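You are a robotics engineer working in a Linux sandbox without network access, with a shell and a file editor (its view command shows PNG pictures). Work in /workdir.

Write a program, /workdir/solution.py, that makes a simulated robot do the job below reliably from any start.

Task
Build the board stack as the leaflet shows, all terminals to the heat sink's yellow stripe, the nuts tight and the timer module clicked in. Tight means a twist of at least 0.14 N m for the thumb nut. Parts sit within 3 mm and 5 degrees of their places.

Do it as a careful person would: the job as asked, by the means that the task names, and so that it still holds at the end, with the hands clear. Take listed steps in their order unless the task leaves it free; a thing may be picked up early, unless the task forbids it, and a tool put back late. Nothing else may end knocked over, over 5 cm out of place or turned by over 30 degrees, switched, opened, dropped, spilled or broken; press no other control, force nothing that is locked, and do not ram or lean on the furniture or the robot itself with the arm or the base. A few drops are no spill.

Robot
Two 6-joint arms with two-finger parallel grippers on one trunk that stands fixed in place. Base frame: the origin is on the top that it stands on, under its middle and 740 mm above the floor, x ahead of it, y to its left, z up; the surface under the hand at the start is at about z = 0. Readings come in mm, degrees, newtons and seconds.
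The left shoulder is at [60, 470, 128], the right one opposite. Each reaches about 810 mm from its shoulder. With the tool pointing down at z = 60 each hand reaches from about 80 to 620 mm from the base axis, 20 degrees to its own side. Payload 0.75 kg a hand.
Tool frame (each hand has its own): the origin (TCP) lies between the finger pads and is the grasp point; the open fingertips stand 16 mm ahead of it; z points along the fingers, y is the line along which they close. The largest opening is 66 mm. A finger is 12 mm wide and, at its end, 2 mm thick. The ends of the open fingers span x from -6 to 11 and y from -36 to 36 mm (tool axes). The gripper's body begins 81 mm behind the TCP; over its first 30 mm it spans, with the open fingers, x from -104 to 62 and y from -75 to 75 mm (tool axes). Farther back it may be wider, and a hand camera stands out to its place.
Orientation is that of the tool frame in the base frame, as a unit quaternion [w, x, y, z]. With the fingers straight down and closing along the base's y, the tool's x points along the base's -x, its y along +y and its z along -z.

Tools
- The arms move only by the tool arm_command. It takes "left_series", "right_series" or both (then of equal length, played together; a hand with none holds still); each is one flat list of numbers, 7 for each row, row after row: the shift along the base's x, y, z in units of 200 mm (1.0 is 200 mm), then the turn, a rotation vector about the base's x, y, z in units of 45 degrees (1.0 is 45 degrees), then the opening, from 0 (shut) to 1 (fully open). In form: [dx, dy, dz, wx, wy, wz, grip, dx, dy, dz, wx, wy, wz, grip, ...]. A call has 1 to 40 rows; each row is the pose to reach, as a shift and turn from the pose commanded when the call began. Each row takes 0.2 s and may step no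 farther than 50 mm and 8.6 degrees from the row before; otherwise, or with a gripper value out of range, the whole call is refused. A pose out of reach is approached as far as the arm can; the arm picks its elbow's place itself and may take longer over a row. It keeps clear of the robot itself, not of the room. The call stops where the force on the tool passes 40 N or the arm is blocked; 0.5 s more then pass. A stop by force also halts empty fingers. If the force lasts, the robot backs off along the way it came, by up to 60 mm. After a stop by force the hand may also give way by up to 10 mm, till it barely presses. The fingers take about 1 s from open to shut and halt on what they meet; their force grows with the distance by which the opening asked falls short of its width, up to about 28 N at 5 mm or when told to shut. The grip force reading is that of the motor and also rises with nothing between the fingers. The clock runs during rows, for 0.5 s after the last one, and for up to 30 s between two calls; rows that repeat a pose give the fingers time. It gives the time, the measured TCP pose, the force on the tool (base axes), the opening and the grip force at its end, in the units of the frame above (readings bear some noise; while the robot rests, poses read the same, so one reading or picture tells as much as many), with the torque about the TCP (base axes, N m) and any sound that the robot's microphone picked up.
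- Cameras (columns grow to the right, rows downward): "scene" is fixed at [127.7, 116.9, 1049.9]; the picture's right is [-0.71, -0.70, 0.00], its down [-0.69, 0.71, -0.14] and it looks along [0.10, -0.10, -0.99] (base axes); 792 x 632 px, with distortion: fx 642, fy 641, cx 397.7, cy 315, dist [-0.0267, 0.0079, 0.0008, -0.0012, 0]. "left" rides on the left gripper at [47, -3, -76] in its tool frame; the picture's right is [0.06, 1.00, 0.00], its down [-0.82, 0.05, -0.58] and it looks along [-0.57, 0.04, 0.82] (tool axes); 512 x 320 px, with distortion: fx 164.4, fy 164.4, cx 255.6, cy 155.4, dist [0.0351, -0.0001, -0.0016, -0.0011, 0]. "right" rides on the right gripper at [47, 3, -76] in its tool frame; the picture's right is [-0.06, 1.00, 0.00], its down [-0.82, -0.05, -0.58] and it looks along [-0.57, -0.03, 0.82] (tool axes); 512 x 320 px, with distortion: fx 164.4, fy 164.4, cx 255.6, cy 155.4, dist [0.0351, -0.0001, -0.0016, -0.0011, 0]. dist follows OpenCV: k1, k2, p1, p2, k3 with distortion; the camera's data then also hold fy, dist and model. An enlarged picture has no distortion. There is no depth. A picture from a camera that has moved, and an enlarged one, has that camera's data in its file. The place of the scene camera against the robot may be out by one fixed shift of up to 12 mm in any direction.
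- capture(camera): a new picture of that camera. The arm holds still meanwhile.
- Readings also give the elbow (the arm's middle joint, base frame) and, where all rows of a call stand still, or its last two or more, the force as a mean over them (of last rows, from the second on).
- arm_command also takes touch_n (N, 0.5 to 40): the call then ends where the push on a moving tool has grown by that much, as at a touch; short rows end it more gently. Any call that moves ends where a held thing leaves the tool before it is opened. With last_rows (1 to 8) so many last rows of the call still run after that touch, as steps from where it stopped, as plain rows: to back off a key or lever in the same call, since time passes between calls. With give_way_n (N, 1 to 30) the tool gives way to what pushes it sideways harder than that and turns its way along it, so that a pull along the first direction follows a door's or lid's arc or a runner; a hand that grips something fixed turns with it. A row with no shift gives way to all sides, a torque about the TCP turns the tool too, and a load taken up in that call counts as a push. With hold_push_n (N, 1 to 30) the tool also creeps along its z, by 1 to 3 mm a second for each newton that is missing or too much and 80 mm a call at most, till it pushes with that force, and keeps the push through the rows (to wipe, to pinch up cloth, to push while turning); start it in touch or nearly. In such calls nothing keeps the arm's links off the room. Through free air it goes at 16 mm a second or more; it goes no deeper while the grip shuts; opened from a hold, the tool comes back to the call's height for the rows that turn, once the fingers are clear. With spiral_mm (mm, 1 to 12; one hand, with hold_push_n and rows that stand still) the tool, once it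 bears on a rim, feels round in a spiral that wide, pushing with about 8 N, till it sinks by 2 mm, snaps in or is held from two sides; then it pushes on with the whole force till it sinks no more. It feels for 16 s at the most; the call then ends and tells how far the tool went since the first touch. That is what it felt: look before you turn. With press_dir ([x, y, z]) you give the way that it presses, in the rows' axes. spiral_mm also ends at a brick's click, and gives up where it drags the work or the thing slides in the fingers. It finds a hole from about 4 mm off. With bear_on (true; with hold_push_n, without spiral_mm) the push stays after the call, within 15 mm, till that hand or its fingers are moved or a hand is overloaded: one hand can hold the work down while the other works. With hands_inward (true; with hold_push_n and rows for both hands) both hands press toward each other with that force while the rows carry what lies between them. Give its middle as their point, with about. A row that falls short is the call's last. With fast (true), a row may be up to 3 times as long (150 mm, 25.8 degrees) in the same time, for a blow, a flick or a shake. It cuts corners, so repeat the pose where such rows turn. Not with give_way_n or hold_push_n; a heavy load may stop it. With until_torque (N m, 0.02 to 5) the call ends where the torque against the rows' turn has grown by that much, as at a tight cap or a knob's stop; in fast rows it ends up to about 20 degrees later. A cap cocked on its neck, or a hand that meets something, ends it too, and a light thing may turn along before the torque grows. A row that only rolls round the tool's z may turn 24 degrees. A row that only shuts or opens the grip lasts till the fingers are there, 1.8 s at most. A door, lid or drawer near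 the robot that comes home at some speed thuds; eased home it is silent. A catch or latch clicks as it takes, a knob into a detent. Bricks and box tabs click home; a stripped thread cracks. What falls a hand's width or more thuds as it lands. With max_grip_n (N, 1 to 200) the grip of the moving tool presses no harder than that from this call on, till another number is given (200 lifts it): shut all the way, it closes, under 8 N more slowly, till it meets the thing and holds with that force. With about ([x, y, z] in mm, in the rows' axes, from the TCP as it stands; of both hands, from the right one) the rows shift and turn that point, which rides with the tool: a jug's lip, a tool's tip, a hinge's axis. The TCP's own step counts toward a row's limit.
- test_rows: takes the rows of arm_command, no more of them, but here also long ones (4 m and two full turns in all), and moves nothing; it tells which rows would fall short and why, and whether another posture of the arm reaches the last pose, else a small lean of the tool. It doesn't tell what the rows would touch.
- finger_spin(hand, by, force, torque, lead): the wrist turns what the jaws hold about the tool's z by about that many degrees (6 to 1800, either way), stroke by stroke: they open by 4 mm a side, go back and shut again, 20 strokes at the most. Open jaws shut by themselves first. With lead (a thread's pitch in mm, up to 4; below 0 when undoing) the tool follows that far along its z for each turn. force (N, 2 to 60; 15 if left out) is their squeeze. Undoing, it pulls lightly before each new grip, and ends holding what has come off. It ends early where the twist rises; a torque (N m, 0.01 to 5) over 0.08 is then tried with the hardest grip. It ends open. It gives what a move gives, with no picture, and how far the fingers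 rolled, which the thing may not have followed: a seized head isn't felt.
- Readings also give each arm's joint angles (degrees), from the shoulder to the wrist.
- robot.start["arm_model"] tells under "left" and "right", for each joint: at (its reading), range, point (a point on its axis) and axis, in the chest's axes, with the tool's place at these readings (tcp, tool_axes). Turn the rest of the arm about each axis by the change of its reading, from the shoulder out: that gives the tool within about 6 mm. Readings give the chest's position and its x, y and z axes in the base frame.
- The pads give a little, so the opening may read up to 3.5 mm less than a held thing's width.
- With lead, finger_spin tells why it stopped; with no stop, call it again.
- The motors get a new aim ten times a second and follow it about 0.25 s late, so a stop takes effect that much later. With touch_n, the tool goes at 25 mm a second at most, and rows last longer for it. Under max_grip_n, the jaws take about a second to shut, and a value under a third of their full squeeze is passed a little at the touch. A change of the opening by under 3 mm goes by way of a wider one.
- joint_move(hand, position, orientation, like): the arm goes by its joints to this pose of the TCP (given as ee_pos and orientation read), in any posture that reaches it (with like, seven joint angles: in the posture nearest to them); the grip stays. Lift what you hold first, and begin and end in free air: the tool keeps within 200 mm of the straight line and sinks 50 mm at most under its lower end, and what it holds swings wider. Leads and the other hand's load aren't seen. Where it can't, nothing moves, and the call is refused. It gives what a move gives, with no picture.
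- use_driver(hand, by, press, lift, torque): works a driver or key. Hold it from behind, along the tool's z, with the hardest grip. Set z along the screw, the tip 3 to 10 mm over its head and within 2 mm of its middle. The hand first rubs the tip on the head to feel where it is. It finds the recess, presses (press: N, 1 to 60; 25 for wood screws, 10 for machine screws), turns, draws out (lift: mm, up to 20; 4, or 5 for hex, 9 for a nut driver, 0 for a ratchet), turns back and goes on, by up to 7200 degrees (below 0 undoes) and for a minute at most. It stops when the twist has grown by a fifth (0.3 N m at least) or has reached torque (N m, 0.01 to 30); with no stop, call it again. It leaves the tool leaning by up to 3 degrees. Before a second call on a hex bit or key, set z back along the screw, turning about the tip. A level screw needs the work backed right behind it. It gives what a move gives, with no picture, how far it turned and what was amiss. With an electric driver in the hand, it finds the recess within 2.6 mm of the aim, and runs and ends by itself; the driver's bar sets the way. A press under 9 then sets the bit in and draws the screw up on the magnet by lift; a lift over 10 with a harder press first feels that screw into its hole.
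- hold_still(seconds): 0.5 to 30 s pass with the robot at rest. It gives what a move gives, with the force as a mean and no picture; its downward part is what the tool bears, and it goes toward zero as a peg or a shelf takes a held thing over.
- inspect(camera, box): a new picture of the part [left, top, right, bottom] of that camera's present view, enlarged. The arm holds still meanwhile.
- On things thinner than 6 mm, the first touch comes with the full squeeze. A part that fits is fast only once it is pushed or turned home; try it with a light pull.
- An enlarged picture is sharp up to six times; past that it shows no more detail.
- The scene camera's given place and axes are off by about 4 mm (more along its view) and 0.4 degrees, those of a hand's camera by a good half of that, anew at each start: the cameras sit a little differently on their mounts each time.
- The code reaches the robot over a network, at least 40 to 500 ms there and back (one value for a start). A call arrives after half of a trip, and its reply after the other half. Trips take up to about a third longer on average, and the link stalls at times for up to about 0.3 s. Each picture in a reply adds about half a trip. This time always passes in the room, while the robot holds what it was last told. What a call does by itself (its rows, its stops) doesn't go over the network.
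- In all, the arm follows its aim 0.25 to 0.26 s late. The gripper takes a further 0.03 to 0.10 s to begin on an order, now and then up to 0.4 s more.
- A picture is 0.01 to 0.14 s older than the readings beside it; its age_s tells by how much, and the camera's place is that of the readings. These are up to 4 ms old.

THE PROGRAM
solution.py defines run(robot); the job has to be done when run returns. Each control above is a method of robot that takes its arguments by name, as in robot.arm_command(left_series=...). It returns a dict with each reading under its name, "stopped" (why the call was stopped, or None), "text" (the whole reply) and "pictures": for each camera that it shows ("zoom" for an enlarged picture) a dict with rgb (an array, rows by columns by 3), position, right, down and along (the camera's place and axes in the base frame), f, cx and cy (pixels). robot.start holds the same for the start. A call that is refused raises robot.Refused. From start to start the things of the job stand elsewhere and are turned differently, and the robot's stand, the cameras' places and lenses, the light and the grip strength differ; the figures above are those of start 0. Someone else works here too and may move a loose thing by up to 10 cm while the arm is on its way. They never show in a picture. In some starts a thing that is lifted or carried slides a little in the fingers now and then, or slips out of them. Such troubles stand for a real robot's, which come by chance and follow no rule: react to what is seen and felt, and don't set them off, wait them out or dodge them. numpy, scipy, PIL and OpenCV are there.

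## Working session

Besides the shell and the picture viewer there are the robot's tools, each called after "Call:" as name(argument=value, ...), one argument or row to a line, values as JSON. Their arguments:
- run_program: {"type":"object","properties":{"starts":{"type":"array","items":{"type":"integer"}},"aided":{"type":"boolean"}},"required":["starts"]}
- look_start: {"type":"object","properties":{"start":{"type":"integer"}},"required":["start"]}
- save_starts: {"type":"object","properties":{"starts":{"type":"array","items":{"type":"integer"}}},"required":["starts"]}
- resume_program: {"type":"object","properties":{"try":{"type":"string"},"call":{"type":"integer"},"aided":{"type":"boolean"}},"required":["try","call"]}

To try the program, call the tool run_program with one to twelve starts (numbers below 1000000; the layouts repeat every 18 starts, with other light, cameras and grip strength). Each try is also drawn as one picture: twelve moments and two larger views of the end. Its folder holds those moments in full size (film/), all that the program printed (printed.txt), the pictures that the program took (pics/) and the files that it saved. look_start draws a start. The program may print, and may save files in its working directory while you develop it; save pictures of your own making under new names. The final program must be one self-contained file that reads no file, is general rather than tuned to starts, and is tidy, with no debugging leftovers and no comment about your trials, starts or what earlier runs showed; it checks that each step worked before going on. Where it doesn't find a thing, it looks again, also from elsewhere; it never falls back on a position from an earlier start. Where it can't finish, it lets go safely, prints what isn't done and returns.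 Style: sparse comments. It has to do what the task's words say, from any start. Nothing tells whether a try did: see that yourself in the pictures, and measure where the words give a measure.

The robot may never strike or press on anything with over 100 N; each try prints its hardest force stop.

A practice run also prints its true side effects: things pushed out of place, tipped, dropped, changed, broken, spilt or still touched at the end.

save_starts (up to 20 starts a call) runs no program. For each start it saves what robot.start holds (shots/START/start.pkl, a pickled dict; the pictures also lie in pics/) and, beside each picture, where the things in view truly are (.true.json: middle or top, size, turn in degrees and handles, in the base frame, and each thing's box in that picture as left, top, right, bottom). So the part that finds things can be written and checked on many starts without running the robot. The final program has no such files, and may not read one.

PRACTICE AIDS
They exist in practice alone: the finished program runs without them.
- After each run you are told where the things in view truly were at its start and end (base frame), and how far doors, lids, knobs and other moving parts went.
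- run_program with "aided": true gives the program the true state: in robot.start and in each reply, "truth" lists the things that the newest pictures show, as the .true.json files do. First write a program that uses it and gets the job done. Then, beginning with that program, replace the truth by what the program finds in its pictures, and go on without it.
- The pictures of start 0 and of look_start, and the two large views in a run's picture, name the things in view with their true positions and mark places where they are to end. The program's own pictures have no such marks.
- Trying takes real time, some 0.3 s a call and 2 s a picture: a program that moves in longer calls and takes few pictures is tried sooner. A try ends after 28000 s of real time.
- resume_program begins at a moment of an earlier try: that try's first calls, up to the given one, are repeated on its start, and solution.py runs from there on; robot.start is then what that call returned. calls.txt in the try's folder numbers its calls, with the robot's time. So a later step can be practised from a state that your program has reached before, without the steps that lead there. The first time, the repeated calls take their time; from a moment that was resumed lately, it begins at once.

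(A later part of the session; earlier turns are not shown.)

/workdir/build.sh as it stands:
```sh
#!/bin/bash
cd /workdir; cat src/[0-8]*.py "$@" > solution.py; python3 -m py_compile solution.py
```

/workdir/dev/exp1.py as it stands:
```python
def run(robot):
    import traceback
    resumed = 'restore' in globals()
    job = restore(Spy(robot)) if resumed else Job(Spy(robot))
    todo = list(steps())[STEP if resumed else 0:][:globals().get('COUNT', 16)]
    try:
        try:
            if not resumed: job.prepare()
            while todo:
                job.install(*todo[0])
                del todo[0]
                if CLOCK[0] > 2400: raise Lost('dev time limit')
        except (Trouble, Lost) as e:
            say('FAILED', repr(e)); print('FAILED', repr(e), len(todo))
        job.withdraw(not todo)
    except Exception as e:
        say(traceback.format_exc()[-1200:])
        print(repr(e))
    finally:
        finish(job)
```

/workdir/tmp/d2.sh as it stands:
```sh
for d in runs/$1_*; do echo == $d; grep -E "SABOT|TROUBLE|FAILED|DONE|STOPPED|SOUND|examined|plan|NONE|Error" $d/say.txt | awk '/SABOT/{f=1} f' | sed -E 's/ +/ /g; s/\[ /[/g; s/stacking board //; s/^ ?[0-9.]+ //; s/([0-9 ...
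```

Call:
run_program(
  starts=[0,1,2,4,5,6,7,8],
  aided=true,
)

```text
start 0: the program ran to its end; ended at 126 s after 67 calls; force stops 0; side effects: none; picture: runs/038_start0/film.png
truly, at the start (base frame, mm): stacking board middle [469.0, 210.0, 9.0], turned 67.0 degrees; stacking board middle [200.0, 294.0, 18.0], turned -139.0 degrees; stacking board middle [341.0, 395.0, 23.0], turned -82.0 degrees; spacer middle [476.0, 83.0, 12.0], turned 100.0 degrees; spacer middle [402.0, -106.0, 18.0], turned -164.0 degrees; spacer middle [448.0, -39.0, 12.0], turned 73.0 degrees; spacer middle [412.0, -40.0, 12.0], turned -56.0 degrees; spacer middle [235.0, 135.0, 12.0], turned -120.0 degrees; spacer middle [297.0, -331.0, 12.0], turned 4.0 degrees; spacer middle [480.0, -120.0, 12.0], turned -28.0 degrees; spacer middle [465.0, 37.0, 12.0], turned -177.0 degrees; thumb nut middle [260.0, -68.0, 7.0], turned 131.0 degrees; thumb nut middle [223.0, -265.0, 7.0], turned 155.0 degrees; thumb nut middle [319.0, -278.0, 7.0], turned -76.0 degrees; thumb nut middle [256.0, 86.0, 7.0], turned 101.0 degrees; timer module middle [255.0, 181.0, 14.0], turned 4.0 degrees
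truly, at the end (base frame, mm): stacking board middle [469.0, 210.0, 9.0], turned 67.0 degrees; stacking board middle [200.0, 294.0, 18.0], turned -139.0 degrees; stacking board middle [246.0, 134.0, 9.0], turned -17.0 degrees; spacer middle [476.0, 83.0, 12.0], turned 100.0 degrees; spacer middle [402.0, -106.0, 18.0], turned -164.0 degrees; spacer middle [448.0, -39.0, 12.0], turned 73.0 degrees; spacer middle [412.0, -40.0, 12.0], turned -56.0 degrees; spacer middle [287.0, 160.0, 12.0], turned -114.0 degrees; spacer middle [297.0, -331.0, 12.0], turned 4.0 degrees; spacer middle [480.0, -120.0, 12.0], turned -28.0 degrees; spacer middle [465.0, 37.0, 12.0], turned -177.0 degrees; thumb nut middle [260.0, -68.0, 7.0], turned 131.0 degrees; thumb nut middle [223.0, -265.0, 7.0], turned 155.0 degrees; thumb nut middle [319.0, -278.0, 7.0], turned -76.0 degrees; thumb nut middle [256.0, 88.0, 9.0], turned 110.0 degrees; timer module middle [255.0, 181.0, 14.0], turned 6.0 degrees
FAILED Slip('the blue board has fallen')

start 1: the program ran to its end; ended at 141 s after 87 calls; force stops 0; side effects: stack blue is still touched; picture: runs/038_start1/film.png
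truly, at the start (base frame, mm): stacking board middle [345.0, 257.0, 21.0], turned -178.0 degrees; stacking board middle [76.0, 220.0, 17.0], turned -79.0 degrees; stacking board middle [205.0, 266.0, 23.0], turned -74.0 degrees; spacer middle [385.0, 94.0, 12.0], turned 170.0 degrees; spacer middle [375.0, -271.0, 12.0], turned -124.0 degrees; spacer middle [300.0, -172.0, 18.0], turned -144.0 degrees; spacer middle [84.0, -272.0, 12.0], turned 125.0 degrees; spacer middle [386.0, -20.0, 12.0], turned -61.0 degrees; spacer middle [348.0, -115.0, 12.0], turned 159.0 degrees; spacer middle [80.0, -20.0, 12.0], turned -71.0 degrees; spacer middle [420.0, -209.0, 12.0], turned -56.0 degrees; thumb nut middle [115.0, -223.0, 7.0], turned 24.0 degrees; thumb nut middle [340.0, -41.0, 7.0], turned -38.0 degrees; thumb nut middle [399.0, -152.0, 7.0], turned 44.0 degrees; thumb nut middle [384.0, -90.0, 7.0], turned 118.0 degrees; timer module middle [141.0, 34.0, 14.0], turned -162.0 degrees
truly, at the end (base frame, mm): stacking board middle [345.0, 257.0, 21.0], turned -178.0 degrees; stacking board middle [76.0, 220.0, 17.0], turned -79.0 degrees; stacking board middle [447.0, -329.0, 51.0], turned -122.0 degrees; spacer middle [385.0, 94.0, 12.0], turned 170.0 degrees; spacer middle [375.0, -271.0, 12.0], turned -124.0 degrees; spacer middle [300.0, -172.0, 18.0], turned -144.0 degrees; spacer middle [84.0, -272.0, 12.0], turned 125.0 degrees; spacer middle [386.0, -20.0, 12.0], turned -61.0 degrees; spacer middle [348.0, -115.0, 12.0], turned 159.0 degrees; spacer middle [80.0, -20.0, 12.0], turned -71.0 degrees; spacer middle [420.0, -209.0, 12.0], turned -56.0 degrees; thumb nut middle [115.0, -223.0, 7.0], turned 24.0 degrees; thumb nut middle [340.0, -41.0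, 7.0], turned -38.0 degrees; thumb nut middle [399.0, -152.0, 7.0], turned 44.0 degrees; thumb nut middle [384.0, -90.0, 7.0], turned 118.0 degrees; timer module middle [141.0, 34.0, 14.0], turned -162.0 degrees

start 2: the program ran to its end; ended at 196 s after 106 calls; force stops 0; side effects: stack brown is still touched; picture: runs/038_start2/film.png
truly, at the start (base frame, mm): stacking board middle [140.0, 253.0, 18.0], turned 15.0 degrees; stacking board middle [172.0, 89.0, 9.0], turned -179.0 degrees; stacking board middle [325.0, 349.0, 18.0], turned -37.0 degrees; spacer middle [447.0, -83.0, 12.0], turned 163.0 degrees; spacer middle [216.0, -215.0, 12.0], turned -119.0 degrees; spacer middle [258.0, -234.0, 12.0], turned 130.0 degrees; spacer middle [422.0, -225.0, 18.0], turned 23.0 degrees; spacer middle [242.0, -165.0, 12.0], turned -156.0 degrees; spacer middle [456.0, -379.0, 6.0], turned -11.0 degrees; spacer middle [500.0, -244.0, 6.0], turned 86.0 degrees; spacer middle [446.0, -24.0, 12.0], turned -158.0 degrees; thumb nut middle [444.0, 15.0, 7.0], turned -139.0 degrees; thumb nut middle [344.0, 132.0, 7.0], turned 75.0 degrees; thumb nut middle [308.0, -420.0, 7.0], turned -3.0 degrees; thumb nut middle [270.0, -73.0, 7.0], turned 61.0 degrees; timer module middle [116.0, -220.0, 14.0], turned -11.0 degrees
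truly, at the end (base frame, mm): stacking board middle [493.0, 269.0, 49.0], turned 151.0 degrees; stacking board middle [172.0, 89.0, 9.0], turned -179.0 degrees; stacking board middle [325.0, 349.0, 18.0], turned -37.0 degrees; spacer middle [447.0, -83.0, 12.0], turned 163.0 degrees; spacer middle [216.0, -215.0, 12.0], turned -119.0 degrees; spacer middle [258.0, -234.0, 12.0], turned 130.0 degrees; spacer middle [422.0, -225.0, 18.0], turned 23.0 degrees; spacer middle [242.0, -165.0, 12.0], turned -156.0 degrees; spacer middle [456.0, -379.0, 6.0], turned -11.0 degrees; spacer middle [500.0, -244.0, 6.0], turned 86.0 degrees; spacer middle [446.0, -24.0, 12.0], turned -158.0 degrees; thumb nut middle [444.0, 15.0, 7.0], turned -139.0 degrees; thumb nut middle [344.0, 132.0, 7.0], turned 75.0 degrees; thumb nut middle [308.0, -420.0, 7.0], turned -3.0 degrees; thumb nut middle [270.0, -73.0, 7.0], turned 61.0 degrees; timer module middle [116.0, -220.0, 14.0], turned -11.0 degrees

start 4: the program ran to its end; ended at 178 s after 104 calls; force stops 0; side effects: stack brown is still touched; picture: runs/038_start4/film.png
truly, at the start (base frame, mm): stacking board middle [276.0, 309.0, 17.0], turned -104.0 degrees; stacking board middle [4.0, 173.0, 20.0], turned 59.0 degrees; stacking board middle [130.0, 248.0, 23.0], turned -86.0 degrees; spacer middle [54.0, -125.0, 12.0], turned 175.0 degrees; spacer middle [196.0, -370.0, 12.0], turned -148.0 degrees; spacer middle [135.0, -195.0, 12.0], turned 28.0 degrees; spacer middle [291.0, -52.0, 12.0], turned 27.0 degrees; spacer middle [206.0, -422.0, 12.0], turned -4.0 degrees; spacer middle [74.0, -70.0, 12.0], turned 6.0 degrees; spacer middle [94.0, 5.0, 12.0], turned 41.0 degrees;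 spacer middle [134.0, 68.0, 12.0], turned 42.0 degrees; thumb nut middle [199.0, 163.0, 7.0], turned -164.0 degrees; thumb nut middle [93.0, -123.0, 7.0], turned 53.0 degrees; thumb nut middle [228.0, -249.0, 13.0], turned -133.0 degrees; thumb nut middle [432.0, -245.0, 7.0], turned 105.0 degrees; timer module middle [67.0, -334.0, 14.0], turned -111.0 degrees
truly, at the end (base frame, mm): stacking board middle [330.0, -534.0, 57.0], turned 149.0 degrees; stacking board middle [4.0, 173.0, 20.0], turned 59.0 degrees; stacking board middle [130.0, 248.0, 23.0], turned -86.0 degrees; spacer middle [54.0, -125.0, 12.0], turned 175.0 degrees; spacer middle [196.0, -370.0, 12.0], turned -148.0 degrees; spacer middle [135.0, -195.0, 12.0], turned 28.0 degrees; spacer middle [291.0, -52.0, 12.0], turned 27.0 degrees; spacer middle [206.0, -422.0, 12.0], turned -4.0 degrees; spacer middle [74.0, -70.0, 12.0], turned 6.0 degrees; spacer middle [94.0, 5.0, 12.0], turned 41.0 degrees; spacer middle [134.0, 68.0, 12.0], turned 42.0 degrees; thumb nut middle [199.0, 163.0, 7.0], turned -164.0 degrees; thumb nut middle [93.0, -123.0, 7.0], turned 53.0 degrees; thumb nut middle [228.0, -249.0, 13.0], turned -133.0 degrees; thumb nut middle [432.0, -245.0, 7.0], turned 105.0 degrees; timer module middle [67.0, -334.0, 14.0], turned -111.0 degrees

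start 5: the program ran to its end; ended at 154 s after 78 calls; force stops 0; side effects: stack blue is still touched; picture: runs/038_start5/film.png
truly, at the start (base frame, mm): stacking board middle [382.0, 298.0, 19.0], turned 4.0 degrees; stacking board middle [82.0, 279.0, 18.0], turned 174.0 degrees; stacking board middle [252.0, 265.0, 23.0], turned -104.0 degrees; spacer middle [147.0, -358.0, 12.0], turned -112.0 degrees; spacer middle [269.0, -103.0, 6.0], turned 1.0 degrees; spacer middle [413.0, -72.0, 12.0], turned -35.0 degrees; spacer middle [113.0, -142.0, 12.0], turned -137.0 degrees; spacer middle [393.0, 11.0, 12.0], turned -5.0 degrees; spacer middle [402.0, 163.0, 12.0], turned 164.0 degrees; spacer middle [420.0, 109.0, 12.0], turned 104.0 degrees; spacer middle [272.0, -175.0, 18.0], turned -130.0 degrees; thumb nut middle [462.0, -224.0, 7.0], turned 121.0 degrees; thumb nut middle [198.0, -164.0, 7.0], turned 109.0 degrees; thumb nut middle [180.0, -241.0, 7.0], turned -38.0 degrees; thumb nut middle [187.0, -89.0, 7.0], turned -28.0 degrees; timer module middle [341.0, -340.0, 14.0], turned 118.0 degrees
truly, at the end (base frame, mm): stacking board middle [382.0, 298.0, 19.0], turned 4.0 degrees; stacking board middle [82.0, 279.0, 18.0], turned 174.0 degrees; stacking board middle [138.0, 23.0, 53.0], turned -91.0 degrees; spacer middle [147.0, -358.0, 12.0], turned -112.0 degrees; spacer middle [269.0, -103.0, 6.0], turned 1.0 degrees; spacer middle [413.0, -72.0, 12.0], turned -35.0 degrees; spacer middle [113.0, -142.0, 12.0], turned -137.0 degrees; spacer middle [393.0, 11.0, 12.0], turned -5.0 degrees; spacer middle [402.0, 163.0, 12.0], turned 164.0 degrees; spacer middle [420.0, 109.0, 12.0], turned 104.0 degrees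; spacer middle [272.0, -175.0, 18.0], turned -130.0 degrees; thumb nut middle [462.0, -224.0, 7.0], turned 121.0 degrees; thumb nut middle [198.0, -164.0, 7.0], turned 109.0 degrees; thumb nut middle [180.0, -241.0, 7.0], turned -38.0 degrees; thumb nut middle [187.0, -89.0, 7.0], turned -28.0 degrees; timer module middle [341.0, -340.0, 14.0], turned 118.0 degrees

start 6: the program ran to its end; ended at 79 s after 44 calls; force stops 0; side effects: stack blue is still touched; picture: runs/038_start6/film.png
truly, at the start (base frame, mm): stacking board middle [404.0, 259.0, 19.0], turned -122.0 degrees; stacking board middle [239.0, 334.0, 18.0], turned 64.0 degrees; stacking board middle [314.0, 487.0, 18.0], turned 135.0 degrees; spacer middle [272.0, -15.0, 12.0], turned -68.0 degrees; spacer middle [418.0, -253.0, 18.0], turned 178.0 degrees; spacer middle [456.0, 18.0, 12.0], turned -1.0 degrees; spacer middle [309.0, -173.0, 18.0], turned 156.0 degrees; spacer middle [533.0, -134.0, 12.0], turned 151.0 degrees; spacer middle [207.0, -153.0, 12.0], turned 141.0 degrees; spacer middle [211.0, 91.0, 12.0], turned 62.0 degrees; spacer middle [180.0, -111.0, 12.0], turned 111.0 degrees; thumb nut middle [211.0, -275.0, 7.0], turned -37.0 degrees; thumb nut middle [255.0, -234.0, 7.0], turned 64.0 degrees; thumb nut middle [459.0, 55.0, 7.0], turned -155.0 degrees; thumb nut middle [463.0, -299.0, 7.0], turned -178.0 degrees; timer module middle [399.0, -292.0, 14.0], turned -105.0 degrees
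truly, at the end (base frame, mm): stacking board middle [404.0, 259.0, 19.0], turned -122.0 degrees; stacking board middle [239.0, 334.0, 18.0], turned 64.0 degrees; stacking board middle [386.0, 500.0, 54.0], turned 77.0 degrees; spacer middle [272.0, -15.0, 12.0], turned -68.0 degrees; spacer middle [418.0, -253.0, 18.0], turned 178.0 degrees; spacer middle [456.0, 18.0, 12.0], turned -1.0 degrees; spacer middle [309.0, -173.0, 18.0], turned 156.0 degrees; spacer middle [207.0, -153.0, 12.0], turned 141.0 degrees; spacer middle [211.0, 91.0, 12.0], turned 62.0 degrees; spacer middle [180.0, -111.0, 12.0], turned 111.0 degrees; thumb nut middle [211.0, -275.0, 7.0], turned -37.0 degrees; thumb nut middle [255.0, -234.0, 7.0], turned 64.0 degrees; thumb nut middle [459.0, 55.0, 7.0], turned -155.0 degrees; thumb nut middle [463.0, -299.0, 7.0], turned -178.0 degrees; timer module middle [399.0, -292.0, 14.0], turned -105.0 degrees; board rest middle [346.0, 385.0, 7.0], turned -110.0 degrees
FAILED Trouble('the arm is too far from where it should be')

start 7: the program ran to its end; ended at 314 s after 194 calls; force stops 0; side effects: stack brown is still touched; picture: runs/038_start7/film.png
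truly, at the start (base frame, mm): stacking board middle [286.0, 247.0, 23.0], turned 131.0 degrees; stacking board middle [124.0, 197.0, 17.0], turned 97.0 degrees; stacking board middle [368.0, 88.0, 9.0], turned -90.0 degrees; spacer middle [367.0, -216.0, 12.0], turned -14.0 degrees; spacer middle [223.0, -198.0, 18.0], turned -151.0 degrees; spacer middle [192.0, -237.0, 18.0], turned -99.0 degrees; spacer middle [124.0, -24.0, 12.0], turned 148.0 degrees; spacer middle [362.0, -75.0, 12.0], turned -66.0 degrees; spacer middle [15.0, -273.0, 12.0], turned -108.0 degrees; spacer middle [446.0, -258.0, 12.0], turned -46.0 degrees; spacer middle [87.0, -98.0, 12.0], turned 66.0 degrees; thumb nut middle [359.0, -131.0, 7.0], turned -52.0 degrees; thumb nut middle [250.0, -118.0, 13.0], turned -147.0 degrees; thumb nut middle [165.0, -75.0, 7.0], turned 154.0 degrees; thumb nut middle [56.0, -49.0, 7.0], turned -98.0 degrees; timer module middle [367.0, -261.0, 14.0], turned 135.0 degrees
truly, at the end (base frame, mm): stacking board middle [130.0, -233.0, 55.0], turned 60.0 degrees; stacking board middle [124.0, 197.0, 17.0], turned 97.0 degrees; stacking board middle [368.0, 88.0, 9.0], turned -90.0 degrees; spacer middle [367.0, -216.0, 12.0], turned -14.0 degrees; spacer middle [223.0, -198.0, 18.0], turned -151.0 degrees; spacer middle [192.0, -237.0, 18.0], turned -99.0 degrees; spacer middle [124.0, -24.0, 12.0], turned 148.0 degrees; spacer middle [362.0, -75.0, 12.0], turned -66.0 degrees; spacer middle [15.0, -273.0, 12.0], turned -108.0 degrees; spacer middle [446.0, -258.0, 12.0], turned -46.0 degrees; spacer middle [87.0, -98.0, 12.0], turned 66.0 degrees; thumb nut middle [359.0, -131.0, 7.0], turned -52.0 degrees; thumb nut middle [250.0, -118.0,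 13.0], turned -147.0 degrees; thumb nut middle [165.0, -75.0, 7.0], turned 154.0 degrees; thumb nut middle [56.0, -49.0, 7.0], turned -98.0 degrees; timer module middle [367.0, -261.0, 14.0], turned 135.0 degrees

start 8: the program ran to its end; ended at 95 s after 50 calls; force stops 0; side effects: stack brown is still touched; picture: runs/038_start8/film.png
truly, at the start (base frame, mm): stacking board middle [430.0, 252.0, 16.0], turned 30.0 degrees; stacking board middle [155.0, 310.0, 21.0], turned 109.0 degrees; stacking board middle [263.0, 260.0, 23.0], turned -92.0 degrees; spacer middle [452.0, -55.0, 12.0], turned -155.0 degrees; spacer middle [229.0, 50.0, 12.0], turned -25.0 degrees; spacer middle [249.0, -385.0, 18.0], turned -38.0 degrees; spacer middle [92.0, -107.0, 12.0], turned -175.0 degrees; spacer middle [320.0, -403.0, 18.0], turned -135.0 degrees; spacer middle [197.0, -18.0, 12.0], turned 111.0 degrees; spacer middle [213.0, -213.0, 12.0], turned -65.0 degrees; spacer middle [428.0, -23.0, 12.0], turned -158.0 degrees; thumb nut middle [184.0, -76.0, 7.0], turned 106.0 degrees; thumb nut middle [432.0, -99.0, 7.0], turned 95.0 degrees; thumb nut middle [281.0, -183.0, 7.0], turned -16.0 degrees; thumb nut middle [163.0, -372.0, 7.0], turned -6.0 degrees; timer module middle [205.0, -440.0, 14.0], turned 127.0 degrees
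truly, at the end (base frame, mm): stacking board middle [429.0, 251.0, 59.0], turned 30.0 degrees; stacking board middle [155.0, 310.0, 21.0], turned 109.0 degrees; stacking board middle [263.0, 260.0, 23.0], turned -92.0 degrees; spacer middle [452.0, -55.0, 12.0], turned -155.0 degrees; spacer middle [229.0, 50.0, 12.0], turned -25.0 degrees; spacer middle [249.0, -385.0, 18.0], turned -38.0 degrees; spacer middle [92.0, -107.0, 12.0], turned -175.0 degrees; spacer middle [320.0, -403.0, 18.0], turned -135.0 degrees; spacer middle [197.0, -18.0, 12.0], turned 111.0 degrees; spacer middle [213.0, -213.0, 12.0], turned -65.0 degrees; spacer middle [428.0, -23.0, 12.0], turned -158.0 degrees; thumb nut middle [184.0, -76.0, 7.0], turned 106.0 degrees; thumb nut middle [432.0, -99.0, 7.0], turned 95.0 degrees; thumb nut middle [281.0, -183.0, 7.0], turned -16.0 degrees; thumb nut middle [163.0, -372.0, 7.0], turned -6.0 degrees; timer module middle [205.0, -440.0, 14.0], turned 127.0 degrees
FAILED Trouble('there is no free way for the arm')
```

```bash
cd /workdir && bash tmp/d2.sh 038 135 | grep -v "^c[0-9]* *plan" | head -120
```

```text
== runs/038_start0
c39 SABOTAGE studs blue board 1.00 0.00
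c44 TROUBLE Slip('the blue board has fallen') 
c53 fit_part blue board NONE [361 87 28.2] yaw 0 tilt 0 TRUTH [354.0, 89.0, 49.0] yaw 89 tilt 111
c57 examined [361 85 49.1] yaw 88 tilt 110 TRUTH [354.0, 89.0, 49.0] yaw 89 tilt 111
c59 examined [362 85 51.2] yaw 88 tilt 111 0.97/151 TRUTH [354.0, 89.0, 49.0] yaw 89 tilt 111
c63 examined [361 84 52.5] yaw 88 tilt 111 0.92/203 TRUTH [354.0, 89.0, 49.0] yaw 89 tilt 111
c66 SABOTAGE set 135 -1.00
c67 STOPPED arm_command stopped in row 21 (left hand): the held thing left the tool; the commanded pose is now the measured one
c67 SOUND heard: thud
c67 FAILED Slip('the blue board has fallen')
== runs/038_start1
c42 SABOTAGE studs blue board 0.76 0.00
c47 TROUBLE Slip('the blue board has fallen') 
c56 examined [247 32 51.9] yaw -90 tilt 121 TRUTH [248.0, 38.0, 50.0] yaw -90 tilt 121
c59 examined [247 32 51.8] yaw -90 tilt 121 0.91/145 TRUTH [248.0, 38.0, 50.0] yaw -90 tilt 121
c63 examined [247 32 51.7] yaw -89 tilt 121 0.79/132 TRUTH [248.0, 38.0, 50.0] yaw -90 tilt 121
c77 examined [434 -334 1.1] yaw -120 tilt 0 0.17/44 TRUTH [443.0, -327.0, 9.0] yaw -121 tilt 0
c80 examined [435 -334 1.] yaw -120 tilt 0 0.97/226 TRUTH [443.0, -327.0, 9.0] yaw -121 tilt 0
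c87 DONE all
== runs/038_start2
c39 SABOTAGE studs tan board 3.63 0.00
c44 TROUBLE Slip('the tan board has fallen') 
c53 examined [352 -8 53 ] yaw -89 tilt 127 TRUTH [352.0, -11.0, 50.0] yaw 90 tilt 127
c56 examined [353 -7 52.5] yaw -89 tilt 127 0.92/86 TRUTH [352.0, -11.0, 50.0] yaw 90 tilt 127
c60 examined [353 -7 52.4] yaw -89 tilt 126 0.83/50 TRUTH [352.0, -11.0, 50.0] yaw 90 tilt 127
c67 SABOTAGE set 103 1.00
c72 TROUBLE Slip('the tan board has fallen') 
c81 examined [405 437 24.5] yaw 179 tilt 104 TRUTH [413.0, 428.0, 26.0] yaw 179 tilt 105
c83 examined [405 437 26.8] yaw 180 tilt 104 0.99/149 TRUTH [413.0, 428.0, 26.0] yaw 179 tilt 105
c87 examined [405 437 26.4] yaw 179 tilt 104 0.94/116 TRUTH [413.0, 428.0, 26.0] yaw 179 tilt 105
c100 examined [486 272 1 ] yaw 150 tilt 0 0.10/23 TRUTH [494.0, 268.0, 9.0] yaw 150 tilt 0
c103 examined [486 272 1.1] yaw 150 tilt 0 0.95/208 TRUTH [494.0, 268.0, 9.0] yaw 150 tilt 0
c106 DONE all
== runs/038_start4
c39 SABOTAGE studs tan board 6.36 0.00
c44 TROUBLE Slip('the tan board has fallen') 
c53 examined [210 -1 51.6] yaw -89 tilt 122 TRUTH [216.0, -10.0, 50.0] yaw -90 tilt 123
c55 examined [209 -1 52.4] yaw -89 tilt 123 0.96/138 TRUTH [216.0, -10.0, 50.0] yaw -90 tilt 123
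c59 examined [210 -0 53.5] yaw -90 tilt 123 0.74/94 TRUTH [216.0, -10.0, 50.0] yaw -90 tilt 123
c65 SABOTAGE set 103 -1.00
c70 TROUBLE Slip('the tan board has fallen') 
c79 examined [356 -393 25.6] yaw -29 tilt 104 TRUTH [360.0, -396.0, 26.0] yaw -30 tilt 105
c81 examined [356 -393 27.7] yaw -30 tilt 105 0.99/146 TRUTH [360.0, -396.0, 26.0] yaw -30 tilt 105
c85 examined [357 -393 29.5] yaw -29 tilt 104 0.92/114 TRUTH [360.0, -396.0, 26.0] yaw -30 tilt 105
c98 examined [331 -522 1.3] yaw 149 tilt 0 0.15/34 TRUTH [331.0, -531.0, 9.0] yaw 149 tilt 0
c101 examined [330 -522 1.8] yaw 149 tilt 0 0.98/198 TRUTH [331.0, -531.0, 9.0] yaw 149 tilt 0
c104 DONE all
== runs/038_start5
c39 SABOTAGE studs blue board 0.85 0.00
c44 TROUBLE Slip('the blue board has fallen') 
c53 examined [308 42 51.9] yaw -89 tilt 121 TRUTH [299.0, 39.0, 50.0] yaw -90 tilt 121
c55 examined [308 41 53 ] yaw -89 tilt 121 0.95/154 TRUTH [299.0, 39.0, 50.0] yaw -90 tilt 121
c59 examined [308 40 52.4] yaw -89 tilt 120 0.90/152 TRUTH [299.0, 39.0, 50.0] yaw -90 tilt 121
c72 examined [140 23 1 ] yaw -90 tilt 0 0.22/65 TRUTH [137.0, 23.0, 9.0] yaw -91 tilt 0
c75 examined [140 23 1.5] yaw -90 tilt 0 0.96/261 TRUTH [137.0, 23.0, 9.0] yaw -91 tilt 0
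c78 DONE all
== runs/038_start6
c44 SABOTAGE studs blue board 0.93 0.00
c44 FAILED Trouble('the arm is too far from where it should be')
== runs/038_start7
c39 SABOTAGE studs tan board 0.86 0.00
c44 TROUBLE Slip('the tan board has fallen') 
c53 examined [242 29 51.7] yaw -89 tilt 120 TRUTH [249.0, 40.0, 50.0] yaw -90 tilt 121
c56 examined [242 29 51.7] yaw -89 tilt 119 0.85/82 TRUTH [249.0, 40.0, 50.0] yaw -90 tilt 121
c60 examined [243 29 51 ] yaw -90 tilt 118 0.91/50 TRUTH [249.0, 40.0, 50.0] yaw -90 tilt 121
c63 SABOTAGE set 103 1.00
c68 TROUBLE Slip('the tan board has fallen') 
c77 fit_part tan board NONE [242 21 28.2] yaw 0 tilt 0 TRUTH thumb nut [165.0, -75.0, 7.0] yaw 154 tilt 0
c81 fit_part tan board NONE [242 21 28.2] yaw 0 tilt 0 TRUTH thumb nut [165.0, -75.0, 7.0] yaw 154 tilt 0
c86 fit_part tan board NONE [392 -420 15 ] yaw 90 tilt 0 TRUTH [412.0, -398.0, 28.0] yaw -90 tilt 99
c86 TROUBLE Mistake('the tan board was not where it was expected') 
c171 examined [408 -411 23.7] yaw -89 tilt 103 TRUTH [412.0, -398.0, 28.0] yaw -90 tilt 99
c175 examined [407 -411 23.3] yaw -89 tilt 103 0.77/44 TRUTH [412.0, -398.0, 28.0] yaw -90 tilt 99
c188 examined [117 -245 0.7] yaw 60 tilt 0 0.28/64 TRUTH [128.0, -234.0, 9.0] yaw 61 tilt 0
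c191 examined [117 -245 1 ] yaw 61 tilt 0 0.94/180 TRUTH [128.0, -234.0, 9.0] yaw 61 tilt 0
c194 DONE all
== runs/038_start8
c50 SABOTAGE studs tan board inf 0.00
c50 FAILED Trouble('there is no free way for the arm')
```

```bash
cd /workdir && tail -12 runs/038_start0/say.txt | cut -c1-200; tail -9 runs/038_start6/say.txt | cut -c1-200; sed -n 1,244p src/45_arm.py
```

```text
 110.9 c60   grip 31.90 -> 32.00 0.00
 112.2 c61   move left [337.  90. 104.] [ 0.16 -0.65 -0.89  0.08  0.21  0.21]
 114.8 c62   settle [ 0.4 -0.3 -0.6 -0.3  0.1  0.1] elbow 82
 114.8 c63   saw thu[257.  84.] spa[468.  33.] spa[481.  80.]
 114.8 c63   examined [361.7  84.7  52.5] yaw 88.0 tilt 111.0 0.92/203 TRUTH stacking board [354.0, 89.0, 49.0] yaw 89.0 tilt 111
 116.8 c64   glide [-0.   0.1 -1.9 -0.1  0.2  0.2] F [0.5, -1.2, 3.1] gap 32.00
 118.1 c65   grip 0.00 -> 13.80 28.40
 120.4 c66   glide [ 0.1 -1.1 -2.4  0.1  0.5  0.1] F [0.2, 0.6, -3.6] gap 13.80
 120.4 c66 SABOTAGE set 135 -1.00
 125.5 c67 STOPPED arm_command stopped in row 21 (left hand): the held thing left the tool; the commanded pose is now the measured one
 125.5 c67 SOUND heard: thud
 125.5 c67 FAILED Slip('the blue board has fallen')
  69.6 c39   move left [389. 484.  46.] [ 0.59  0.49 -0.38 -0.14  0.01 -0.12]
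  72.3 c40   settle [ 0.1  0.  -0.4  0.1 -0.1  0.1] elbow 108
  72.3 c41   saw blu[386. 482.]
  72.3 c41   examined [386.2 482.    0.6] yaw 77.3 tilt 0.3 0.95/258 TRUTH stacking board [387.0, 500.0, 9.0] yaw 77.0 tilt 0
  75.1 c42   glide [-0.7  0.2 -0.6 -0.1  0.3 -0.2] F [0.1, 1.1, 2.5] gap 66.00
  77.1 c43   grip 0.00 -> 47.70 32.90
  79.0 c44   glide [ 0.1 -0.2 -0.5 -0.2  0.2  0.1] F [0.5, 0.4, -4.9] gap 47.80
  79.0 c44 SABOTAGE studs blue board 0.93 0.00
  79.0 c44 FAILED Trouble('the arm is too far from where it should be')
class Calibration:
    """Where the tool truly is at given joint readings: an offset at each joint, one at the
    arm's stand and one at the tool, learnt from sightings of the heat sink."""

    SPREAD = np.r_[np.radians([1, 0.5, 0.5, 3, 3, 2]), 14, 14, 3, np.radians([0.5] * 3), 1, 1, 2, np.radians([0.5] * 3)]
    NOISE = np.r_[[0.3] * 3, np.radians([0.1] * 3)]

    def __init__(self, chain):
        self.chain, self.x, self.sightings = chain, np.zeros(18), []
        self.stand, self.tip = self.ends(self.x)

    def ends(self, x):
        return nudged(pose(self.chain.shoulder), x[6:12]) @ pose(-self.chain.shoulder), nudged(pose(), x[12:])

    def tool(self, q, x=None):
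        stand, tip = (self.stand, self.tip) if x is None else self.ends(x)
        return stand @ self.chain.tool(q + (self.x if x is None else x)[:6]) @ tip

    def angles(self, T):
        return self.chain.angles(inv(self.stand) @ T @ inv(self.tip)) - self.x[:6]

    def learn(self, q, fit, sink):
        believed = self.tool(q)
        lever = np.eye(6)
        lever[:3, 3:] = np.cross(np.eye(3), believed[:3, 3] - fit.T[:3, 3]).T
        weight = np.linalg.inv(lever @ np.linalg.solve(fit.info, lever.T) + np.diag(self.NOISE ** 2))
        slope = np.array([offset(self.tool(q, self.x + d), believed) for d in np.diag(self.SPREAD) / 100]).T * 100
        self.sightings.append((q, sink @ inv(fit.T) @ believed, slope, weight))
        for step in range(3):
            A, b = np.eye(18), -self.x / self.SPREAD
            for at, T, J, W in self.sightings:
                miss = offset(T, self.tool(at))
                W = W / (1 + miss @ W @ miss / 40 * (step > 0))
                A, b = A + J.T @ W @ J, b + J.T @ W @ miss
            self.x = self.x + np.linalg.solve(A, b) * self.SPREAD
            self.stand, self.tip = self.ends(self.x)


class Arm:
    """One arm with its camera. Poses are true ones; the joints' sag and friction are allowed for."""

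    FRICTION = np.radians([0.22, 1.2, 0.6, 0.25, 0.35, 0.3])
    SHAKE = np.outer(np.linspace(2.0, 0.6, 8) * (-1) ** np.arange(1, 9), FRICTION * [1, 1, -1, 1, 1, 1])

    def __init__(self, robot, hand):
        self.robot, self.hand = robot, hand
        self.chain = Chain(robot.start, hand)
        self.model = Calibration(self.chain)
        self.opening, self.held, self.table, self.sounds = FULL_OPENING, None, None, []
        self.note(robot.start)
        self.sent = self.command(self.q)
        self.mount = inv(self.chain.tool(self.q)) @ camera_pose(robot.start["pictures"][hand])
        self.lens = straightened(robot.start["pictures"][hand])
        self.slack, self.unsure = 0.75 * self.FRICTION, 0.6

    @property
    def T(self):
        return self.model.tool(self.q)

    def note(self, reply):
        w, x, y, z = reply[self.hand + "_orientation"]
        self.q = self.chain.angles(pose(reply[self.hand + "_ee_pos"], Rotation.from_quat([x, y, z, w]).as_matrix()))
        self.gap, self.torque, self.reply = reply[self.hand + "_finger_gap"], reply[self.hand + "_ft_torque"][2], reply
        self.sounds.append(reply.get("heard"))

    def zone_gap(self, X):
        """How far the points lie outside the zone round this arm's stand, which the robot keeps clear."""
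        core = np.abs(X - self.chain.shoulder * (1, 1, 0)) - (21, 21, 52)
        return norm(np.maximum(core, 0), axis=-1) - 93

    def zone_room(self, T):
        if self.zone_gap(T[:3, 3]) > 200:
            return 99
        balls = gripper_balls(FULL_OPENING)[2:]
        return (self.zone_gap(apply(self.chain.tool(self.model.angles(T)), balls[:, :3])) - balls[:, 3]).min()

    def strain(self, T):
        """How awkward the pose is for the arm; infinite out of reach."""
        q = self.model.angles(T)
        _, _, elbow, twist, wrist, roll = np.degrees(q)
        if self.chain.room(q) < 6 or abs(roll) > 163 or elbow < 22 or wrist < 15 or abs(twist) > 100:
            return np.inf
        excess = np.array([(58 - elbow) / 12, (40 - wrist) / 12, (wrist - 102) / 12, abs(twist) / 70,
                           (18 - self.zone_room(T)) / 4.5])
        return np.square(np.maximum(excess, 0)).sum()

    def roll_to(self, T):
        return abs(self.model.angles(T)[5] - self.q[5])

    def within_reach(self, T):
        """T, drawn towards the shoulder where the arm would be stretched, or away where it would be cramped."""
        inward = unit((self.chain.shoulder - T[:3, 3]) * (1, 1, 0))
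        for _ in range(60):
            _, _, elbow, _, wrist, _ = np.degrees(self.model.angles(T))
            if elbow < 32:
                T = shifted(T, 4 * inward)
            elif self.zone_room(T) < 10:
                T = shifted(T, -4 * inward)
            elif wrist > 120:
                T = shifted(T, -4 * inward - 2 * EZ)
            else:
                break
        return T

    def command(self, q):
        """The pose to ask for, so that the arm sags to these angles."""
        upper, fore = np.sin([q[1], q[1] + q[2]]) * (1.27 if self.held and self.held.kind.is_board else 1)
        return self.chain.tool(q - np.radians([0, 0.37 * upper + 0.85 * fore, 0.55 * fore, 0, 0, 0]))

    def play(self, qs, opening=None, **options):
        """Sends the joint angles as rows; tells why the call stopped, if it did."""
        openings = np.broadcast_to(self.opening if opening is None else opening, len(qs))
        rows, last = [], np.zeros(6)
        for q, gap in zip(qs, openings):
            x = offset(self.command(q), self.sent)
            if norm(x[3:] - last[3:]) > np.pi:
                x[3:] -= 2 * np.pi * unit(x[3:])
            parts = max(norm(x[:3] - last[:3]) / 49, norm(x[3:] - last[3:]) / 0.148) / (3 if options.get("fast") else 1)
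            rows += [np.r_[row, gap] for row in np.linspace(last, x, int(parts) + 2)[1:]]
            last = x
        if len(rows) > 40:
            raise Trouble("the arm is too far from where it should be")
        return self.send(rows, **options)

    def send(self, rows, **options):
        series = np.array(rows) / [*[200] * 3, *[np.pi / 4] * 3, FULL_OPENING]
        self.note(self.robot.arm_command(**{self.hand + "_series": series.ravel().tolist()}, **options))
        self.opening = rows[-1][6]
        self.sent = nudged(self.sent, rows[-1][:6])
        stopped = self.reply["stopped"] or next((key for key in self.reply if "out of reach" in key), None)
        if stopped or "hold_push_n" in options:
            self.sent, self.unsure = self.command(self.q), 1.5
        if self.held and (self.gap < self.held.width - 6 or "left the tool" in str(stopped)):
            part, self.held = self.held, None
            raise Slip(part.kind)
        return stopped

    def keep_free(self, stopped):
        """Checks that a move through free air met nothing."""
        if stopped or norm(self.reply[self.hand + "_ft_force"]) > 24:
            raise Trouble("the arm was stopped on its way")

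    def anchor(self, expected):
        """Corrects the pose believed to be commanded, as the joints rest off the expected angles."""
        trust = 1 if np.abs(self.q - expected).max() > np.radians(2.5) else self.unsure / (1 + self.unsure)
        self.sent = self.chain.tool(self.chain.angles(self.sent) + trust * (self.q - expected))
        self.unsure = trust + 0.015

    def arrive(self, goal):
        """After a stop, the next move through free air tells roughly what pose is commanded."""
        if self.unsure > 1:
            off = self.q - self.model.angles(goal)
            off -= np.clip(off, -self.FRICTION / 2, self.FRICTION / 2)
            self.sent, self.unsure = self.chain.tool(self.chain.angles(self.sent) + off), 1

    def leading(self, qs):
        """The angles moved ahead, each joint's way, by the play that friction gives it."""
        steps = np.diff([self.q, *qs], axis=0)
        lead, out = np.zeros(6), []
        for q, step in zip(qs, steps):
            lead = np.clip(lead + step / np.radians(0.06), -1, 1)
            out.append(q + lead * self.slack)
        return out

    def line(self, goal, step):
        x = offset(goal, self.T)
        n = int(max(norm(x[:3]), 200 * norm(x[3:])) / step) + 1
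        return [self.model.angles(nudged(self.T, x * k)) for k in np.linspace(0, 1, min(n, 30) + 1)[1:]]

    def glide(self, goal, step=15, opening=None, **options):
        """Goes straight to goal, by step mm a row."""
        qs = self.leading(self.line(goal, step))
        return self.play([*qs, qs[-1]], opening, **options)

    def descend(self, goal):
        """Glides down through free air from a settled pose, and learns the joints' play from where it ends."""
        q = self.model.angles(goal)
        way = np.sign(q - self.q) * (np.abs(q - self.q) > np.radians(0.4))
        self.keep_free(self.glide(goal, 8))
        self.slack = np.clip(self.slack - 0.2 * way * (self.q - q), 0.3 * self.FRICTION, 1.3 * self.FRICTION)

    def settle(self, goal, miss=lambda: 0, tries=4):
        """Shakes the friction out of the joints till the tool rests at goal, with miss() under 1."""
        q = self.model.angles(goal)
        for _ in range(tries):
            self.keep_free(self.play([*self.line(goal, 30)[:-1], *(q + self.SHAKE), q]))
            self.anchor(q)
            if miss() < 1:
                break
            self.unsure += 0.1

    def miss(self, goal, within, axes=None):
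        """How far the tool is from goal, as a share of what is allowed along each of its axes."""
        return norm(offset(self.T, goal)[:3] @ (goal[:3, :3] if axes is None else axes) / within)

    def reach(self, goal, within):
        """Settles at goal unless the tool is near enough; tells the miss."""
        if self.miss(goal, within) > 1:
            self.settle(goal, lambda: self.miss(goal, within))
        return self.miss(goal, within)

    def line_up(self, goal, within):
        """Settles at goal before a descent, which will not mend a miss across the arm's plane."""
        self.settle(goal, lambda: self.miss(goal, (4, within, 10), rot(EZ * self.q[0])))

    def grip(self, opening):
        self.send([np.r_[np.zeros(6), opening]])

    def bear_down(self, push, rows, **options):
        self.send([np.r_[np.zeros(6), self.opening]] * rows, hold_push_n=push, **options)

    def seek(self, push, width):
        """Bears down and feels round for the way in, then pushes on till the part sinks no more."""
        self.bear_down(push, 5, spiral_mm=width, press_dir=[0, 0, -1])

    def spin(self, by):
        """Turns the held part about the line from the wrist through it."""
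        hand = self.chain.length[2] * self.sent[:3, 2]
        axis = unit(hand + self.sent[:3, :3] @ apply(self.model.tip, self.held.p))
        self.send([np.r_[turn(axis, a) @ hand - hand, axis * np.radians(a), self.opening]
                   for a in np.linspace(0, by, int(abs(by) / 20) + 2)[1:]], fast=True)

    def relax(self):
        self.play([self.q])

    def wait(self, seconds):
        self.note(self.robot.hold_still(seconds=seconds))

    def bend(self):
        """Gets a straight elbow bent the right way, which rows cannot be relied on to do."""
        change = np.array([0, -32, 50, 0, -18, 0])
        for attempt in range(12):
            if self.q[2] > np.radians(14):
                return
            if attempt:
                self.play([self.q], fast=True)
            goal = self.command(self.q + np.radians(change))
            like = self.reply[self.hand + "_joint angles"] + np.insert(change, 2, 0)
            quaternion = np.roll(Rotation.from_matrix(goal[:3, :3]).as_quat(), 1)
            self.note(self.robot.joint_move(hand=self.hand, position=goal[:3, 3].tolist(),
                                            orientation=quaternion.tolist(), like=like.tolist()))
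            self.sent, self.unsure = goal, 0.6
        raise Trouble("the elbow will not bend")
```

```bash
cd /workdir && mkdir -p tmp/src_038 && cp src/*.py tmp/src_038/ && ./build.sh dev/hooks.py dev/exp1.py
```

```text
(no output)
```

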